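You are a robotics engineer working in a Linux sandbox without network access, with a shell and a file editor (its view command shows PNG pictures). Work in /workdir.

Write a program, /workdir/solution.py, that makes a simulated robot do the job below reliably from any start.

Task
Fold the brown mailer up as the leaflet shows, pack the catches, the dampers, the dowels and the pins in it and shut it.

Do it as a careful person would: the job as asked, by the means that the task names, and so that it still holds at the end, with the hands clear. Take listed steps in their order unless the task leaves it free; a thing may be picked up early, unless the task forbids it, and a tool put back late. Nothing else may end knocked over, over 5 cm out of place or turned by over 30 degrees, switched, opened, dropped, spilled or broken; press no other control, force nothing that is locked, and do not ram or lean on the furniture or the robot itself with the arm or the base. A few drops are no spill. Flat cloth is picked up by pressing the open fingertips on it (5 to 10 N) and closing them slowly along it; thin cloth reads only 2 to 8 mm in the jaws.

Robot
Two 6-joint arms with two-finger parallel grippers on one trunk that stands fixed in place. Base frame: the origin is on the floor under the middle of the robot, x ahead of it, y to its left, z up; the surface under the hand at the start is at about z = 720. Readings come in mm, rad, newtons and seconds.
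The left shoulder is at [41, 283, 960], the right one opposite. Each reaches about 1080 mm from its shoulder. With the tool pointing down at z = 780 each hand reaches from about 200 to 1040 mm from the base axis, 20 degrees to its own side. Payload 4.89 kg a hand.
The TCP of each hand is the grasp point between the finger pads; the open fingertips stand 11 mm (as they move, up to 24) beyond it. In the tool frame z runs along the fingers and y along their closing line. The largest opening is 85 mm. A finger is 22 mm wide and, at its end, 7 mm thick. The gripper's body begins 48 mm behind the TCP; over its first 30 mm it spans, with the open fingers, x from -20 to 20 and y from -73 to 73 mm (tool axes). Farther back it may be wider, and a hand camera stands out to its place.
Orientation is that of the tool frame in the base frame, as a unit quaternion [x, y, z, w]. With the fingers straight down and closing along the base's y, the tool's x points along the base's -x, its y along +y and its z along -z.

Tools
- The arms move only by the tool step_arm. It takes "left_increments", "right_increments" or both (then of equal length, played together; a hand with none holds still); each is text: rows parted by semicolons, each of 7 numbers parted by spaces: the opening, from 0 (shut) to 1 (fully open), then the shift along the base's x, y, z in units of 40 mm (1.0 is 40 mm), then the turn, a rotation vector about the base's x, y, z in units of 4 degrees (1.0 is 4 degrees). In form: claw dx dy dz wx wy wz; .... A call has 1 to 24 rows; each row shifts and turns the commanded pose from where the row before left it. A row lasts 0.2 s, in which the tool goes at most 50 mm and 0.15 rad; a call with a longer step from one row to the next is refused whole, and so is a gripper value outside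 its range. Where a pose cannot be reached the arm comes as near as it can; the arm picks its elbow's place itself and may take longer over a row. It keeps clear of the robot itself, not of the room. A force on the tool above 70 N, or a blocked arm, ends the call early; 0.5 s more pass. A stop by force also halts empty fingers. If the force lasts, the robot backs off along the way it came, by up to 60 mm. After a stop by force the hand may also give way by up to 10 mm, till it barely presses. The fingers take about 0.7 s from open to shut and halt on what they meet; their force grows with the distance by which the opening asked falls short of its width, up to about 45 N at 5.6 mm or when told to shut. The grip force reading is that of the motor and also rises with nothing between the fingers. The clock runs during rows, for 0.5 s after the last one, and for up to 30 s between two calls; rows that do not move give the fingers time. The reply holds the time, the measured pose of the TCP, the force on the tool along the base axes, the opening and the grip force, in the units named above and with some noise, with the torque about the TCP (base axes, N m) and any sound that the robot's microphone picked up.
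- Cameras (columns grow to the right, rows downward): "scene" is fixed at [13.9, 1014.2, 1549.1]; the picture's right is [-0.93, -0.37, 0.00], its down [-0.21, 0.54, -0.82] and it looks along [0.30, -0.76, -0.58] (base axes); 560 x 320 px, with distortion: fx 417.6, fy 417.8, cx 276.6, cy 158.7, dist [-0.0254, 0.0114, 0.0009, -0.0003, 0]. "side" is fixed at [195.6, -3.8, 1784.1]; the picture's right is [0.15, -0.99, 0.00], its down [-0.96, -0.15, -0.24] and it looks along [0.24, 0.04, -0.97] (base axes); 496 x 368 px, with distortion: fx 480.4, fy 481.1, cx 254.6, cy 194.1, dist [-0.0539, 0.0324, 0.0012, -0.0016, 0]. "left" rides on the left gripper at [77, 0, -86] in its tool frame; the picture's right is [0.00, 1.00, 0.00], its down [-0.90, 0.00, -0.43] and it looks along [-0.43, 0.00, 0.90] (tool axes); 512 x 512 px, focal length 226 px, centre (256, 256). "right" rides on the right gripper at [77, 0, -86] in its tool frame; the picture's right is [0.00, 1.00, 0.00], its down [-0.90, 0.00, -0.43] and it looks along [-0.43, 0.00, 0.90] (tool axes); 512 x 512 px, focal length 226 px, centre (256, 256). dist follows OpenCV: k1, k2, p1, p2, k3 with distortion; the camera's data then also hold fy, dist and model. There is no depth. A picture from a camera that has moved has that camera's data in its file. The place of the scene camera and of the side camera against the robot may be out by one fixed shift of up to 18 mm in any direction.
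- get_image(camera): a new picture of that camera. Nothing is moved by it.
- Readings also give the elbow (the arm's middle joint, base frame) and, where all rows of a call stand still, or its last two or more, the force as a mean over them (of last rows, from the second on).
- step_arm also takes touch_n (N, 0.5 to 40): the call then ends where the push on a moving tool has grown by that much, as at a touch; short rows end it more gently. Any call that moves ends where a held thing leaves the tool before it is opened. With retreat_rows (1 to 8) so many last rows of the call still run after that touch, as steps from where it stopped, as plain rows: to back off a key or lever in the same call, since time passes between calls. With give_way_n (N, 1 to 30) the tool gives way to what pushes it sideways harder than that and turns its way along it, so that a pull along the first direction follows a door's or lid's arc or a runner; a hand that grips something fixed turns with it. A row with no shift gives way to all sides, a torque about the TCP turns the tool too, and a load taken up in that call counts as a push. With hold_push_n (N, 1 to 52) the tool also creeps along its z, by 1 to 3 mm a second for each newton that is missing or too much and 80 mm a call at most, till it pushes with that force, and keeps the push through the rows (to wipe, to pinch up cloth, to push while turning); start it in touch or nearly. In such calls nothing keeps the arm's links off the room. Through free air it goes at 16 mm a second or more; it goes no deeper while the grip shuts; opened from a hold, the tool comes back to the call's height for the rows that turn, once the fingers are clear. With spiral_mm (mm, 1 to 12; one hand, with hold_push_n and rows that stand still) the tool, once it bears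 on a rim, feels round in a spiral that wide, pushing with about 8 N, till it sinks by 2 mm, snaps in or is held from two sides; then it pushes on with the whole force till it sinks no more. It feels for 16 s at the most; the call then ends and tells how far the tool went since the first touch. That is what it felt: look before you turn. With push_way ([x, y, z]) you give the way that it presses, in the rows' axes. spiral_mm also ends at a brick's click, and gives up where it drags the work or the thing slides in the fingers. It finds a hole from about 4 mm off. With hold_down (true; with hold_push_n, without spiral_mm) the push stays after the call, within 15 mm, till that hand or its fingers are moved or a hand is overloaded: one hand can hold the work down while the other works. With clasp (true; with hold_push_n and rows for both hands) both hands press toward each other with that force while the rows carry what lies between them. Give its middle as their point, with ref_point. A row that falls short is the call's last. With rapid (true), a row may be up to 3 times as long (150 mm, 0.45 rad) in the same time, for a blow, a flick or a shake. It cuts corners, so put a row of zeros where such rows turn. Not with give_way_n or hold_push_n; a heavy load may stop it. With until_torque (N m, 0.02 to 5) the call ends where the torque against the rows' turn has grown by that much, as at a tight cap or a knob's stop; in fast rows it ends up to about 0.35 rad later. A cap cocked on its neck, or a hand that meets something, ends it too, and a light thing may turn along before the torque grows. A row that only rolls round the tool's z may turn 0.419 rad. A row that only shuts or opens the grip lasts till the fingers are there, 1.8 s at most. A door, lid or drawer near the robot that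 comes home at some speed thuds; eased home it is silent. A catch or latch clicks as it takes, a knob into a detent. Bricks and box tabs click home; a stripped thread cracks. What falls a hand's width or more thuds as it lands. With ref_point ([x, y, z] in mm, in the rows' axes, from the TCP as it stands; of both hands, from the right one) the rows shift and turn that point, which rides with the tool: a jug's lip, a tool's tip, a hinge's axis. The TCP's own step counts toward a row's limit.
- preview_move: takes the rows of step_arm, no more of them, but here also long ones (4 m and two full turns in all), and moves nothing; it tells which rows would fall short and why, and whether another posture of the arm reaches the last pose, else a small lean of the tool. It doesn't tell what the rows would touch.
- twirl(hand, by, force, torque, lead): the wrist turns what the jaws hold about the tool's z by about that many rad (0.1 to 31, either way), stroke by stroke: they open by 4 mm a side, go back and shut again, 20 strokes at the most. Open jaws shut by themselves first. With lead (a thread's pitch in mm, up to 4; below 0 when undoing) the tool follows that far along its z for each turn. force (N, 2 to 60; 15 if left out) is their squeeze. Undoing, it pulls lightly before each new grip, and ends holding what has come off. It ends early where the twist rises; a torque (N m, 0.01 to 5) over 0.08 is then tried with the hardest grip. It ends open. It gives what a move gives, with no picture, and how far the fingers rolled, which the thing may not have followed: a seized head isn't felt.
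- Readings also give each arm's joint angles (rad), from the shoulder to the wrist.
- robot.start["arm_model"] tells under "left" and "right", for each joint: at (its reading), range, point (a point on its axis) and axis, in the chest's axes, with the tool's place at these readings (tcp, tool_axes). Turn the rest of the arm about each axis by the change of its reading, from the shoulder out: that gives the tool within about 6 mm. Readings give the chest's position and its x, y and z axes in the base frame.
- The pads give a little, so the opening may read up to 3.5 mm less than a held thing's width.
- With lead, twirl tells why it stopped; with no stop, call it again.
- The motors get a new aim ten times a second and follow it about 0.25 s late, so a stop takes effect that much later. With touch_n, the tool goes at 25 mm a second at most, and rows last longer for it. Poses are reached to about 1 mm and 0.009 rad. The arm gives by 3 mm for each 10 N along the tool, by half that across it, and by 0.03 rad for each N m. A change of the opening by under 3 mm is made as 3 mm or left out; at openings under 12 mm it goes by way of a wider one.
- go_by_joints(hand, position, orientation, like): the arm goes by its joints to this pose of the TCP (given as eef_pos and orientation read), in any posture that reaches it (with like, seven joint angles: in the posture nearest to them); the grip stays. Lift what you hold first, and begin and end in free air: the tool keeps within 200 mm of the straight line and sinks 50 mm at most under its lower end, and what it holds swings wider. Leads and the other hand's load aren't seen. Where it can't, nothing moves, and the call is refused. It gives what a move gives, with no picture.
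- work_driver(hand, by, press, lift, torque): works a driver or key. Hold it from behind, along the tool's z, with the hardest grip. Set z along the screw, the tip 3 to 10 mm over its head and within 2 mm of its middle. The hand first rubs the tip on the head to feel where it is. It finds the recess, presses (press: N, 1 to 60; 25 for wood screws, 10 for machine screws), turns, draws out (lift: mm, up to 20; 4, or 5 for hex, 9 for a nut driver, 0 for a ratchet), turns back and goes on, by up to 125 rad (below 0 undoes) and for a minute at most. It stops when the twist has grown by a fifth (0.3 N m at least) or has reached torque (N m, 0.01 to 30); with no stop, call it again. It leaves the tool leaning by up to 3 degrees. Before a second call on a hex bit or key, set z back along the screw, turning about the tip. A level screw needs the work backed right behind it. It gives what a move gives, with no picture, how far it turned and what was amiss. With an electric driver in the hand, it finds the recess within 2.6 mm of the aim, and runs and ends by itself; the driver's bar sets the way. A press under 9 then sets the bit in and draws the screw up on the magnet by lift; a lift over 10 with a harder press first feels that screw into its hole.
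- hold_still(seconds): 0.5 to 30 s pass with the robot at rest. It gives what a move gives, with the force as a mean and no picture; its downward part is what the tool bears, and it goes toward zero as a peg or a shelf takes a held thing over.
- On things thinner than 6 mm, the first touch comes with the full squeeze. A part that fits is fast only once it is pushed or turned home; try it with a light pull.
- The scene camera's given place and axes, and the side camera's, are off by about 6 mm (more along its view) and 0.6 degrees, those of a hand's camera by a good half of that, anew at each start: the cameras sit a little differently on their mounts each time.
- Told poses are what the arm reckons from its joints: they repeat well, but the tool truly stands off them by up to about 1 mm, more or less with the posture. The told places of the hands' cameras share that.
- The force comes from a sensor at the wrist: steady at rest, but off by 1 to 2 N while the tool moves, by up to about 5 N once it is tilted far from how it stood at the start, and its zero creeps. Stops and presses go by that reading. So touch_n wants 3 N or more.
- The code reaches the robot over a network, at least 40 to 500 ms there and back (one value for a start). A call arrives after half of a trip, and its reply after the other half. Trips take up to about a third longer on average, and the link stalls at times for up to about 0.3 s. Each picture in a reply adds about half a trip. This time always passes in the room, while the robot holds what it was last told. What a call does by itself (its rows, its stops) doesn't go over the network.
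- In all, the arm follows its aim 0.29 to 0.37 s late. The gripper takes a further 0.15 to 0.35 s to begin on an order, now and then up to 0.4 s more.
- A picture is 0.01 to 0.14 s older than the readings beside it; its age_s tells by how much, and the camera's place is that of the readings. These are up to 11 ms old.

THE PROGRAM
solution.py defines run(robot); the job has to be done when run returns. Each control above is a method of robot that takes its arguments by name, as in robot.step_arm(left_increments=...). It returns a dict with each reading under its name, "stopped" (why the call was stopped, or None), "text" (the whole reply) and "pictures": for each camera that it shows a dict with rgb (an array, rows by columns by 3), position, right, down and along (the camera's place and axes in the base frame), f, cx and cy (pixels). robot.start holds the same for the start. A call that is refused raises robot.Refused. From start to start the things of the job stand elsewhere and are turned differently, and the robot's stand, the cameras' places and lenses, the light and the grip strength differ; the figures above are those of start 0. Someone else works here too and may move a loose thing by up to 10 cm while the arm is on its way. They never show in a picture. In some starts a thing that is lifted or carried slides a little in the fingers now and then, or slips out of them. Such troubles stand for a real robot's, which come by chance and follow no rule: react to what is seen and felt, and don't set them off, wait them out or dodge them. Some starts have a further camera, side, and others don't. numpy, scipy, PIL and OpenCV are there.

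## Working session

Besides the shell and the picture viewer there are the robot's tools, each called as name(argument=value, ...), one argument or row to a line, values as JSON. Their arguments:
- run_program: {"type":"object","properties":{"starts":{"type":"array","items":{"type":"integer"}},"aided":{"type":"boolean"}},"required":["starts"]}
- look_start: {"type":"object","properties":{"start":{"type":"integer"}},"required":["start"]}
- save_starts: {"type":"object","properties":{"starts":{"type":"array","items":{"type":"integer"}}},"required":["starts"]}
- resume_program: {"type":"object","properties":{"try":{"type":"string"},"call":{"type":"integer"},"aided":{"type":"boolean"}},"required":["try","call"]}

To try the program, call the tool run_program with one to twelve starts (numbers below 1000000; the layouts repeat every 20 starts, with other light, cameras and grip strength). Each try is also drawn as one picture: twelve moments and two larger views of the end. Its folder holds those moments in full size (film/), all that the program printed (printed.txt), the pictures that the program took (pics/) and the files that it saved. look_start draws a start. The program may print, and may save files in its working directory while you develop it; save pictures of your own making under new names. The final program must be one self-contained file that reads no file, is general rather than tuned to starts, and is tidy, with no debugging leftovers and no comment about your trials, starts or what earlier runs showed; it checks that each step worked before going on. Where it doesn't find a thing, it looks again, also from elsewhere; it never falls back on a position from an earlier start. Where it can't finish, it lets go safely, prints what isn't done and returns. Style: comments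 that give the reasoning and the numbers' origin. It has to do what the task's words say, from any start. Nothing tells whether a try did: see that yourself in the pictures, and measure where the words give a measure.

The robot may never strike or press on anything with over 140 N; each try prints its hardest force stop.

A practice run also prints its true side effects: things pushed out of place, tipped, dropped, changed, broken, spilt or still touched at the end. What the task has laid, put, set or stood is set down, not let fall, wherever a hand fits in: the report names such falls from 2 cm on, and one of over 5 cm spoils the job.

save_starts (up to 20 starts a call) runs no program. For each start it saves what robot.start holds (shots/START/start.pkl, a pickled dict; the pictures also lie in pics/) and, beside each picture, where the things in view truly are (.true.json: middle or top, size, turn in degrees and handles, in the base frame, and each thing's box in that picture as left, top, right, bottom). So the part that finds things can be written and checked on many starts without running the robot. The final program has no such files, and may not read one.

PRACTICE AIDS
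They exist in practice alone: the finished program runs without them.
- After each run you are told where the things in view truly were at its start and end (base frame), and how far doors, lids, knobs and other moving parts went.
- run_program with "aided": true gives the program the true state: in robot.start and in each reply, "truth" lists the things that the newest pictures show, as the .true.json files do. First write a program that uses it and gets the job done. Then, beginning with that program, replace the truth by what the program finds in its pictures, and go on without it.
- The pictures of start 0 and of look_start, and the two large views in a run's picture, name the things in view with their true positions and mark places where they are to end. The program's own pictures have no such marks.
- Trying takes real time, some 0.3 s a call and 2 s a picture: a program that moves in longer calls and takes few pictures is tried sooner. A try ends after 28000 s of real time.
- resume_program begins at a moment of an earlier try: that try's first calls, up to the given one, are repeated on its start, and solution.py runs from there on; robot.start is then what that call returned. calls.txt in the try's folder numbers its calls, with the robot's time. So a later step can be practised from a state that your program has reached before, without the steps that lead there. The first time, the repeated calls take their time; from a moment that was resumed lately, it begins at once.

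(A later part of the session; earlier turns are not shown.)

View /tmp/v.png

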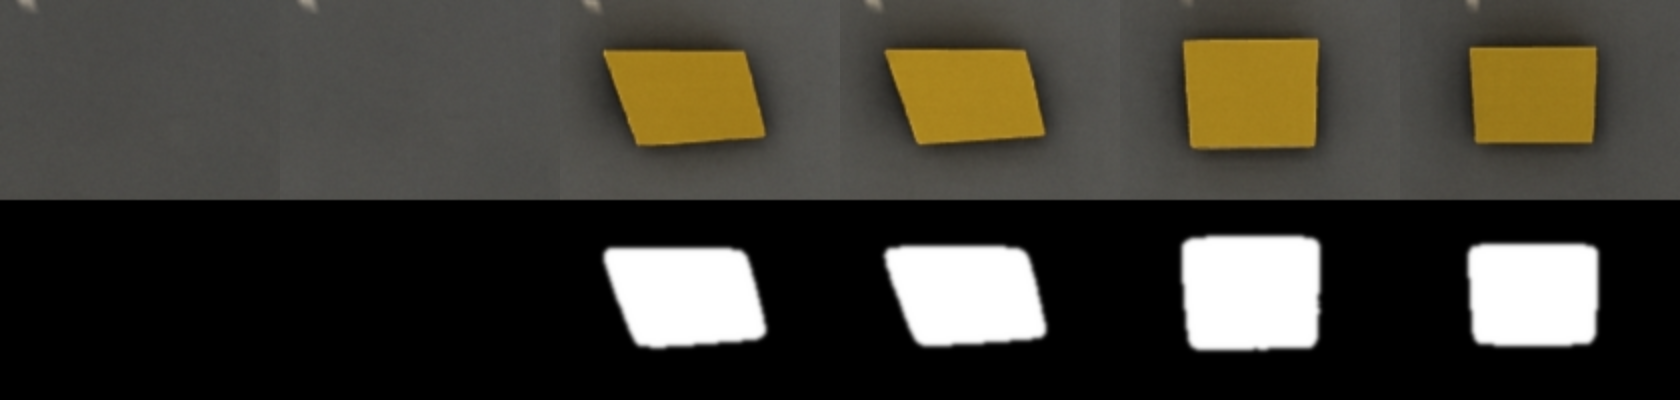

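```bash
cd /workdir; ls; wc -l src/*.py
```

```text
__pycache__
dev
pics
runs
shots
solution.py
src
start0
  249 src/a_base.py
  456 src/b_see.py
  330 src/c_lay.py
  503 src/d_fold.py
   40 src/e_main.py
   13 src/mk.py
   96 src/z_dev.py
 1687 total
```

```bash
cd /workdir; cat src/b_see.py
```

```text
# ---------------------------------------------------------------- what the things look like

class Shape:
    """Flat panels joined by hinges. A state is a dict: x, y, yaw and the fold angle of any panel, in degrees."""

    def __init__(self, panels, height, thickness):
        # panels: name -> (parent, a point of the hinge, the way from the hinge into the panel, anticlockwise outline)
        self.panels, self.height, self.thickness = panels, height, thickness
        rim, face = [], []
        for i, (_, _, _, outline) in enumerate(panels.values()):
            outline = np.array(outline, float)
            for a, b in zip(outline, np.roll(outline, -1, 0)):
                length = np.linalg.norm(b - a)
                n = int(length // 6)
                rim += [(i, *(a + (b - a) * (k + .5) / n), *(b - a) / length) for k in range(n)]
            low, high = outline.min(0), outline.max(0)
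            face += [(i, x, y) for x in np.arange(low[0] + 6, high[0], 18) for y in np.arange(low[1] + 6, high[1], 18)
                     if cv2.pointPolygonTest(outline.astype('f4'), (x, y), True) > 2]
        rim, face = np.array(rim), np.array(face)
        self.rim_panel, self.face_panel = rim[:, 0].astype(int), face[:, 0].astype(int)
        self.rim, self.along, self.face = flat(rim[:, 1:3]), flat(rim[:, 3:]), flat(face[:, 1:])

    def frames(self, state):
        """For each panel the rotation and shift from the flat blank into the base frame."""
        found = {None: (turn_z(state['yaw']), vec(state['x'], state['y'], TABLE + self.height))}
        for name, (parent, hinge, (u, v), _) in self.panels.items():
            R, t = found[parent]
            angle = state.get(name, 0)
            if angle:
                K = np.array([(0, 0, -u), (0, 0, -v), (u, v, 0)])
                turned = R @ (np.eye(3) + sin(angle) * K + (1 - cos(angle)) * K @ K)
                R, t = turned, t + (R - turned)[:, :2] @ hinge
            found[name] = R, t
        return [np.array(part) for part in zip(*(found[name] for name in self.panels))]

    def place(self, state, panel, points):
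        R, t = self.frames(state)
        return np.einsum('nij,nj->ni', R[panel], points) + t[panel]

    def outlines(self, state):
        return [flat(outline) @ R.T + t for R, t, (_, _, _, outline) in zip(*self.frames(state), self.panels.values())]


def flat(points): return np.pad(np.asarray(points, float), ((0, 0), (0, 1)))
def rectangle(x0, x1, y0, y1): return [(x0, y0), (x1, y0), (x1, y1), (x0, y1)]


def mirror(outline, sx, sy=1):
    return [(sx * x, sy * y) for x, y in outline][::sx * sy]


def mailer_panels():
    """The blank, measured in close pictures. Its origin is the middle of the floor, y runs toward the lid."""
    flap = [(82.5, 213.6), (82.5, 242), (79.6, 252), (72.5, 259.8), (61.5, 263.7)]
    notch = [(-10.5 * cos(a), -109.3 + 10.5 * sin(a)) for a in range(0, 181, 30)]
    panels = {'floor': (None, (0, 0), (0, 0), rectangle(-98, 98, -54, 54)),
              'front': ('floor', (0, -54), (0, -1), notch + [(95, -109.3), (95, -54), (-95, -54), (-95, -109.3)]),
              'back': ('floor', (0, 54), (0, 1), rectangle(-95, 95, 54, 109)),
              'lid': ('back', (0, 109), (0, 1), rectangle(-87, 87, 109, 213.6)),
              'flap': ('lid', (0, 213.6), (0, 1), flap + mirror(flap, -1))}
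    ear = [(95, 57), (144.5, 57), (144.5, 92), (119.7, 105.9), (95, 107.6)]
    wing = [(87, 111.5), (100.8, 116.2), (112.9, 126.4), (125.5, 143.6), (132.9, 157.3), (132.9, 192.5), (87, 208.1)]
    inner = [(213, 19), (215.4, 21), (215.4, 36), (213, 38), (213, 48.8), (160, 51.8)]
    for s in (-1, 1):
        for name, parent, hinge, outline in (
                ('front ear', 'front', 95, mirror(ear, 1, -1)),
                ('back ear', 'back', 95, ear),
                ('outer', 'floor', 98, rectangle(98, 153.3, -55.5, 55.5)),
                ('top', ('outer', s), 153.3, rectangle(153.3, 160, -52, 52)),
                ('inner', ('top', s), 160, mirror(inner, 1, -1) + inner),
                ('wing', 'lid', 87, wing)):
            panels[name, s] = parent, (s * hinge, 0), (s, 0), mirror(outline, s)
    return panels


MAILER = Shape(mailer_panels(), BOARD / 2, BOARD)
# Colours as (log red/green, log green/blue) after the grey table is made neutral.
BROWN = vec(.22, .31)


# ---------------------------------------------------------------- pictures

class Shot:
    """A picture of a hand's camera, with the robot's own parts masked out."""

    def __init__(self, hand, picture):
        self.hand, self.position = hand, vec(*picture['position'])
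        self.axes = np.array([picture['right'], picture['down'], picture['along']], float)
        self.f, self.centre = picture['f'], vec(picture['cx'], picture['cy']) - .5
        rgb = cv2.GaussianBlur(picture['rgb'].astype('f4'), (0, 0), .6) + 2
        self.size = rgb.shape[1::-1]
        self.seen = ~self.robot_mask()
        if hand.grey is None:
            # This stretch is table wherever the robot stands. The blank covers a third of it at most, and is redder.
            pixels, seen = self.sample(rgb, self.project(flat(lattice(480, 760, -450, 450, 8)) + (0, 0, TABLE)))
            pixels = pixels[seen]
            warmth = pixels[:, 0] / pixels[:, 2]
            hand.grey = np.median(pixels[warmth < 1.25 * np.percentile(warmth, 20)], 0)
        r, g, b = cv2.split(np.log(rgb / hand.grey))
        self.colour, self.light = np.dstack([r - g, g - b]), np.minimum(np.minimum(r, g), b)
        self.card = self.tinted(BROWN)
        self.rgb = picture['rgb']  #D

    def robot_mask(self):
        u, v = np.meshgrid(np.arange(1.5, self.size[0], 4), np.arange(1.5, self.size[1], 4))
        rays = np.dstack([(u - self.centre[0]) / self.f, (v - self.centre[1]) / self.f, np.ones_like(u)]) @ self.axes
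        rays /= np.linalg.norm(rays, axis=2, keepdims=True)
        mask = np.zeros(u.shape, bool)
        hand, other = self.hand, self.hand.other
        p, R = other.pose()
        forearm = (0, 0, -310), (hand.rig.last[other.name + '_elbow'] - p) @ R, 110
        parts = balls(hand_rods(hand.width)[0], *hand.pose()) + balls(sum(hand_rods(other.width), [forearm]), p, R)
        for middle, radius in parts:
            d = middle - self.position
            mask |= rays @ d > math.sqrt(max(d @ d - radius ** 2, 1))
        return cv2.resize(mask.astype('u1'), self.size, interpolation=cv2.INTER_NEAREST) > 0

    def tinted(self, colour):
        """0 for grey, 1 for this colour, and 0 again for other hues or a far stronger tint."""
        strength = self.colour @ colour / (colour @ colour)
        astray = np.abs(self.colour @ (-colour[1], colour[0])) / (colour @ colour)
        return (np.clip(strength, 0, 1) * np.clip(4 - 5 * astray, 0, 1) * np.clip(5 - 2 * strength, 0, 1)).astype('f4')

    def hued(self, colour, mailer):
        """1 where the hue is clearly this colour's; that of the board is 62 degrees at most.

        In the mailer the light is dim and brown, and a printed stripe keeps only a quarter of its tint."""
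        inside = self.silhouette(MAILER, mailer)
        a, b = cv2.split(cv2.GaussianBlur(self.colour, (0, 0), .8) - inside[..., None] * BROWN / 2)
        hue, tint = np.degrees(np.arctan2(b, a)), np.hypot(a, b)
        astray = np.abs(wrap(hue - math.degrees(math.atan2(colour[1], colour[0]))))
        vivid = (tint > (.5 - .3 * inside) * np.linalg.norm(colour)) & (tint + self.light > -1.2)      # not deep shadow
        return cv2.GaussianBlur((vivid & (astray < np.minimum(30, np.abs(hue - 62)))).astype('f4'), (0, 0), 1)

    def project(self, points):
        mount = self.hand.mount
        d = ((points - self.position) @ self.axes.T - mount[:3]) @ cv2.Rodrigues(np.radians(mount[3:]))[0]
        return self.centre + self.f * d[..., :2] / np.maximum(d[..., 2:], 1)

    def silhouette(self, shape, state):
        covered = np.zeros(self.size[::-1], 'f4')
        for outline in shape.outlines(state):
            cv2.fillPoly(covered, [np.round(16 * np.clip(self.project(outline), -3000, 3000)).astype('i4')], 1, shift=4)
        return covered

    def sample(self, image, pixels):
        """The image at these pixels, and whether each of them is in free view."""
        rows = pixels.reshape(-1, pixels.shape[-2], 2).astype('f4')
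        values = cv2.remap(image, rows, None, cv2.INTER_LINEAR)
        seen = cv2.remap(self.seen.astype('u1'), rows, None, cv2.INTER_NEAREST) > 0
        return values.reshape(pixels.shape[:-1] + image.shape[2:]), seen.reshape(pixels.shape[:-1])


def match_edges(shape, state, shot, image, span):
    """Follow the shape's silhouette and look, up to span pixels to either side, for where the image falls from 1 to 0.

    Gives for each silhouette point in view its index, its place on the panel, its normal in the picture,
    the edge's place along that normal and whether an edge is there at all."""
    half, index = vec(0, 0, shape.thickness / 2), shape.rim_panel
    upper, lower, ahead = (shot.project(shape.place(state, index, shape.rim + d)) for d in (half, -half, half + shape.along))
    normal = (ahead - upper)[:, ::-1] * (1, -1)
    normal /= np.linalg.norm(normal, axis=1, keepdims=True) + 1e-9
    # Either face of the board may form the silhouette, and to either side when a panel is seen edge on.
    k = np.tile(np.arange(len(index)), 2)
    normal = np.vstack([normal, -normal])
    face = np.where(((upper - lower)[k] * normal).sum(1) >= 0, 1, -1)[:, None]
    start = np.where(face > 0, upper[k], lower[k])
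    hidden, seen = shot.sample(shot.silhouette(shape, state), start[:, None] + vec(2, 4, -2)[:, None] * normal[:, None])
    keep = seen.all(1) & (hidden[:, :2].max(1) < .1)
    if not keep.any():
        return None
    k, normal, face, start = k[keep], normal[keep], face[keep], start[keep]
    offsets = np.arange(-span - 2.5, span + 2.6, .5)
    profile, seen = shot.sample(image, start[:, None] + offsets[:, None] * normal[:, None])
    windows = np.lib.stride_tricks.sliding_window_view
    fall = windows(profile, 11, 1) @ vec(1, 1, 1, 1, 1, 0, -1, -1, -1, -1, -1) / 5 * windows(seen, 11, 1).all(2)
    best = np.argmax(fall - .25 * np.abs(offsets[5:-5]) / span, 1)
    around = windows(profile, 11, 1)[np.arange(len(k)), best]
    inside, outside = around[:, :2].mean(1), around[:, -2:].mean(1)
    # The area under the fall places it to a fraction of a pixel.
    share = np.clip((around - outside[:, None]) / np.maximum(inside - outside, .1)[:, None], 0, 1)
    edge = offsets[5:-5][best] + .5 * (share.sum(1) - 5.5)
    found = (fall[np.arange(len(k)), best] > .35) & (outside < .5)
    return k, shape.rim[k] + face * half, normal, (start * normal).sum(1) + edge, found


def fit(shape, state, slack, shots, images, spans=(12, 7, 4, 3), calibrate=0):
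    """Move the shape till its silhouette lies on the pictures' edges; slack gives the spread expected of each entry.

    The cameras' errors on their mounts are found too if calibrate, the share of them still in doubt, is not 0.
    Returns the state and, for each panel, how many silhouette points are in view and how many of them lie on an edge."""
    names = list(slack)
    hands = list(dict.fromkeys(shot.hand for shot in shots)) if calibrate else []
    values = prior = np.concatenate([[state.get(n, 0) for n in names]] + [hand.mount for hand in hands])
    # The mounts are off by about 4 mm and 0.4 degrees.
    spread = vec(*slack.values(), *np.tile(calibrate * vec(4, 4, 4, .4, .4, .4), len(hands)))

    def adopt(values):
        for hand, mount in zip(hands, values[len(names):].reshape(-1, 6)):
            hand.mount = mount
        return {**state, **dict(zip(names, values))}

    def misses(values):
        now = adopt(values)
        return np.concatenate([(shot.project(shape.place(now, shape.rim_panel[k], points)) * normal).sum(1) - edge
                               for shot, (k, points, normal, edge, _) in matches])

    for span in spans:
        matches = [(shot, match_edges(shape, adopt(values), shot, image, span)) for shot, image in zip(shots, images)]
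        matches = [(shot, match) for shot, match in matches if match]
        if not matches:
            return state, {name: (0, 0) for name in shape.panels}
        found = np.concatenate([match[4] for _, match in matches])
        miss = misses(values)
        slopes = np.column_stack([(misses(values + step) - miss) / .02 for step in .02 * np.eye(len(values))])
        change = np.zeros(len(values))
        for _ in range(8):
            # Neighbouring points err together, so each counts as good to 1.5 px only. Stray ones fade out.
            weight = found / (1 + ((miss + slopes @ change) / (span / 4)) ** 2) ** 2 / 1.5 ** 2
            change = -np.linalg.solve(slopes.T * weight @ slopes + np.diag(spread ** -2),
                                      slopes.T * weight @ miss + (values - prior) / spread ** 2)
        values = values + change
    on_edge = found & (np.abs(misses(values)) < 2)
    panel = np.concatenate([shape.rim_panel[match[0]] for _, match in matches])
    return adopt(values), {name: ((panel == i).sum(), on_edge[panel == i].sum()) for i, name in enumerate(shape.panels)}


def agreement(tally, names=None):
    """The share of the silhouette that the pictures bear out; a few points alone prove little."""
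    seen, on_edge = np.sum([tally[name] for name in names or tally], 0)
    return float(on_edge / (seen + 2))


def search(points, worth, poses):
    """The pose (x, y, yaw) at which the points score best. worth(world points) gives each point's score."""
    best = -np.inf, None
    for yaw in poses[2]:
        shifts = np.stack(np.meshgrid(poses[0], poses[1], [TABLE]), -1).reshape(-1, 1, 3)
        score = worth(points @ turn_z(yaw).T + shifts).mean(1)
        k = score.argmax()
        best = max(best, (score[k], dict(x=shifts[k, 0, 0], y=shifts[k, 0, 1], yaw=yaw)), key=lambda b: b[0])
    return best


def around(middle, span, step): return middle + np.arange(-span, span + step / 2, step)


def search_mailer(shots, state, span, turn):
    """Where the mailer, folded as in state, covers most brown: first coarsely, then finely."""
    points = MAILER.place({**state, 'x': 0, 'y': 0, 'yaw': 0}, MAILER.face_panel, MAILER.face) - (0, 0, TABLE)

    def worth(world):
        return merged(shots, [shot.card for shot in shots], world, .5)

    for span, step, turn, turn_step, every in ((span, 20, turn, 10, 2), (20, 4, 8, 2, 1)):
        poses = around(state['x'], span, step), around(state['y'], span, step), around(state['yaw'], turn, turn_step)
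        state = {**state, **search(points[::every], worth, poses)[1]}
    return state


def scan_fold(shots, state, name, angles):
    """The angle of one crease at which the mailer's silhouette takes in most brown and least else."""
    gains = [(shot.card - .5) * shot.seen for shot in shots]

    def worth(angle):
        # Where the pictures can't tell, the expected angle stays: each degree from it costs a pixel.
        return sum((shot.silhouette(MAILER, {**state, name: angle}) * gain).sum()
                   for shot, gain in zip(shots, gains)) - .5 * abs(angle - state.get(name, 0))

    return max(angles, key=worth)


def lid_angle(shots, state):
    """A lid that is nearly shut is lost in the tray's silhouette. At its true angle, two cameras agree on its print."""
    points = flat(lattice(-70, 70, 120, 200, 1)) - (0, 0, BOARD / 2)
    panel = np.full(len(points), list(MAILER.panels).index('lid'))

    def likeness(angle):
        world = MAILER.place({**state, 'lid': angle}, panel, points)
        return np.corrcoef([shot.sample(shot.light, shot.project(world))[0] for shot in shots])[0, 1]

    return max(np.arange(60.5, 96), key=likeness)


class Carton:
    """A coloured carton. Its top bears a white label, which leaves a coloured stripe along one long side."""
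    HEIGHT, STRIPE = 18, .28

    def __init__(self, name, length, width, colour, slot):
        self.name, self.length, self.width, self.colour, self.slot = name, length, width, vec(*colour), slot
        x, y, border = length / 2, width / 2, width * (.5 - self.STRIPE)
        self.label = Shape({'label': (None, (0, 0), (0, 0), rectangle(-x, x, -y, border))}, self.HEIGHT, 0)
        row = np.linspace(4 - x, x - 4, 7)
        self.probes = vec(*[(u, v, self.HEIGHT) for v in (3 - y, -2, border - 3, (y + border) / 2, -4 - y) for u in row],
                          *[(s * (x + 4), v, self.HEIGHT) for s in (-1, 1) for v in (4 - y, -2, border - 3)],
                          *[(u, -4 - y, 0) for u in row])
        # How it lies: its place, the length of the face that is up, its height, and the height on which it stands.
        self.state, self.span, self.height, self.base = None, length, self.HEIGHT, 0
        self.tries = 0            # at gripping it inside the mailer

    @property
    def frame(self): return Frame.of(self.state)

    @property
    def top(self): return self.base + self.height

    @property
    def grip(self):
        """The height for the fingertips: 10 mm down its sides, but in the mailer with the knuckles over the walls."""
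        return max(self.top - 10, 13.5 if self.base else 0)

    def find(self, shots, grid):
        """Look for the carton among these places (x, y) of the table, by its label."""
        tints = [shot.tinted(self.colour) for shot in shots]
        tops = flat(grid) + (0, 0, TABLE + self.HEIGHT)
        strength = merged(shots, [cv2.GaussianBlur(np.maximum(2 * t - 1, 0), (0, 0), 3) for t in tints], tops[None])[0]
        for _ in range(3):
            k = strength.argmax()
            if strength[k] > .05 and self.examine(shots, tints, tops[k]):
                return True
            strength[np.linalg.norm(tops - tops[k], axis=1) < 45] = 0
        return False

    def examine(self, shots, tints, top):
        patch = top + flat(lattice(-60, 60, -60, 60, 4))
        views = []
        for shot, tint in zip(shots, tints):
            light, seen = shot.sample(shot.light, shot.project(patch))
            if seen.mean() > .5:
                # The label is an eighth of the patch, and what lies round it more than half.
                low, high = np.percentile(light[seen], (50, 95))
                views.append((shot, tint, np.clip((shot.light - low) / max(high - low, .2), 0, 1).astype('f4')))
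        if not views:
            return False
        shots, tints, whites = zip(*views)

        def worth(world):
            white = 2 * merged(shots, whites, world, .5) - 1
            tint = np.minimum(3 * merged(shots, tints, world, 1 / 3) - 1, 1)      # white print thins the stripe's colour
            # A coloured side may pass for the stripe, but it can't cover both probes beyond the label's other edge.
            beyond = np.minimum(tint[:, 28:35], tint[:, 41:])
            return np.hstack([white[:, :21], 2 * tint[:, 21:28], -white[:, 28:41], -beyond])

        probes = self.probes
        state = search(probes, worth, (around(top[0], 36, 4), around(top[1], 36, 4), around(0, 180, 10)))[1]
        state, tally = fit(self.label, state, dict(x=5, y=5, yaw=8), shots, whites, (5, 3, 3))
        # The same label would fit a carton turned half round; now that it's placed well, let the stripe decide.
        x, y, _ = Frame.of(state).out((0, -self.STRIPE * self.width, 0))
        score, state = max(search(probes, worth, ([state['x']], [state['y']], [state['yaw']])),
                           search(probes, worth, ([x], [y], [state['yaw'] + 180])), key=lambda found: found[0])
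        self.quality = score, agreement(tally)  #D
        if score > .45 and agreement(tally) > .45:
            self.state, self.span, self.height, self.base = state, self.length, self.HEIGHT, 0
            return True
        return False

    def find_by_colour(self, shots, grid, mailer, base=0):
        """Find it where the label won't do: in the mailer's dim, brown light, or after a tumble. Seen from above, the size
        of its coloured patch tells which face is up. base is the height on which it lies."""
        masks = [shot.hued(self.colour, mailer) for shot in shots]
        tops = flat(grid) + (0, 0, TABLE + base + self.HEIGHT)
        x, y, _ = tops[merged(shots, [cv2.GaussianBlur(mask, (0, 0), 6) for mask in masks], tops[None])[0].argmax()]
        inner, row = lattice(-3, 3, -1, 1, 1) / (3, 1), np.linspace(-.8, .8, 5)
        outer = vec(*[(u, s) for u in row for s in (-1, 1)], *[(s, v) for v in row for s in (-1, 1)])

        def worth(world):
            # Print may blot out half of the stripe; of equal matches the one nearest to the expected place then wins.
            values, off = merged(shots, masks, world, .3), np.linalg.norm((world.mean(1) - self.frame.origin)[:, :2], axis=1)
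            return (values[:, :len(inner)].mean(1) - values[:, len(inner):].mean(1) - .006 * np.minimum(off, 30))[:, None]

        def match(span, breadth, height):
            half = vec(span, breadth) / 2
            probes = flat(np.vstack([inner * (half - 2), outer * (half + 3)])) + (0, 0, base + height)
            at = search(probes, worth, (around(x, 42, 3), around(y, 42, 3), range(0, 180, 10)))[1]
            return search(probes, worth, (around(at['x'], 4, 1), around(at['y'], 4, 1), around(at['yaw'], 8, 2)))

        length, width, height = self.length, self.width, self.HEIGHT
        faces = (length, self.STRIPE * width, height), (length, width, height), (length, height, width), (width, height, length)
        scores, states = zip(*(match(*face) for face in faces))
        # With a coloured side showing next to it the stripe looks broader, so it gets the benefit of the doubt.
        k = np.argmax(scores + vec(.15, 0, 0, 0))
        self.quality = scores[k], -k; self.scores = vec(*scores)  #D
        if scores[k] < .25:
            return False
        (self.span, _, self.height), self.base, frame = faces[k], base, Frame.of(states[k])

        def likelihood(middle):
            # The label is the bright side of the stripe. If a neighbour makes both bright, the expected side wins.
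            light = merged(shots, [shot.light for shot in shots], middle + flat(inner * (20, 8)) @ frame.R.T + (0, 0, self.top))
            return light.mean() - .02 * math.dist(middle, self.frame.origin)

        shift = (1 - self.STRIPE) / 2 * width * (k == 0)
        self.state = Frame(*max(frame.out([(0, -shift, 0), (0, shift, 0)]), key=likelihood)[:2], frame.yaw).state
        return True


def lattice(x0, x1, y0, y1, step):
    return np.stack(np.meshgrid(np.arange(x0, x1 + 1, step), np.arange(y0, y1 + 1, step), indexing='ij'), -1).reshape(-1, 2)


def merged(shots, images, world, unseen=0):
    """The mean over the shots that see each point."""
    samples = [shot.sample(image, shot.project(world)) for shot, image in zip(shots, images)]
    count = sum(seen.astype(int) for _, seen in samples)
    return np.where(count, sum(value * seen for value, seen in samples) / np.maximum(count, 1), unseen)


class Table:
    """The table's front and side edges and the leaflet's foot, from a view of the table top from above."""

    def __init__(self, shots):
        xs, ys = np.arange(150, 1150, 3.), np.arange(-750, 750, 3.)
        world = np.stack(np.meshgrid(xs, ys, [TABLE], indexing='ij'), -1)[:, :, 0]
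        views = [shot.sample(shot.light, shot.project(world)) for shot in shots]
        light = np.ma.array([v for v, _ in views], mask=[~seen for _, seen in views])

        def first_line(places, steps):
            # An edge shows in the same place all along its length; the median passes over things and specks.
            strength = np.ma.median(np.abs(np.ma.mean(steps, 0)), 1).filled(0)
            strong = strength > max(.035, 4 * np.median(strength[:15]))
            return places[strong.argmax()] if strong.any() else places[-1]

        near = np.flatnonzero(xs < 650)[:0:-1]
        self.front = first_line(xs[near], (light[:, near + 1] - light[:, near - 1])[:, :, np.abs(ys) < 500])
        band = light[:, (xs > self.front + 20) & (xs < self.front + 350)].swapaxes(1, 2)
        outward = np.flatnonzero(ys > 400)[:-1], np.flatnonzero(ys < -400)[:0:-1]
        self.left, self.right = (first_line(ys[k], band[:, k + 1] - band[:, k - 1]) for k in outward)

        # The leaflet leans back on its white lower border: a line with white just behind it and none just before.
        whites = [np.clip((shot.light - .2) / .3, 0, 1).astype('f4') for shot in shots]
        probes = vec(*[(u, v, 0) for u in (6, -6) for v in np.linspace(-200, 200, 14)], *[(6, v, 0) for v in (-240, -222, 222, 240)])
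        signs = np.repeat((1, -1, -1), (14, 14, 4))

        def worth(world): return signs * (2 * merged(shots, whites, world, .5) - 1)

        foot = search(probes, worth, (around(self.front + 450, 170, 7), around(0, 300, 50), around(0, 24, 3)))[1]
        score, foot = search(probes, worth, (around(foot['x'], 16, 2), around(foot['y'], 60, 10), around(foot['yaw'], 3, 1)))
        self.leaflet, self.found = Frame.of(foot), bool(score > .45 and self.front > 160)
        self.dbg = score, foot  #D

    def gap(self, points):
        """How far each point is from the leaflet and from what lies behind it."""
        x, y, z = np.moveaxis(self.leaflet.into(points), -1, 0)
        # It is 420 wide (its ends are known to about 20), and goes back by 0.5 for each mm of height.
        x, y = (.5 * z - x) * np.where(z > 5, .9, 1), np.abs(y) - 230
        return np.minimum(np.maximum(x, y), 0) + np.hypot(np.maximum(x, 0), np.maximum(y, 0))

    def places(self, step, margin=0):
        return lattice(self.front + margin, self.front + 600, self.right + margin, self.left - margin, step)


def make_cartons():
    return [Carton('catches', 66, 38, (-.56, .54), (-35, -18)), Carton('dampers', 70, 36, (-.42, -.51), (-33, 24)),
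            Carton('dowels', 56, 38, (1.04, .13), (40, -18)), Carton('pins', 52, 36, (.21, 1.1), (42, 24))]
```

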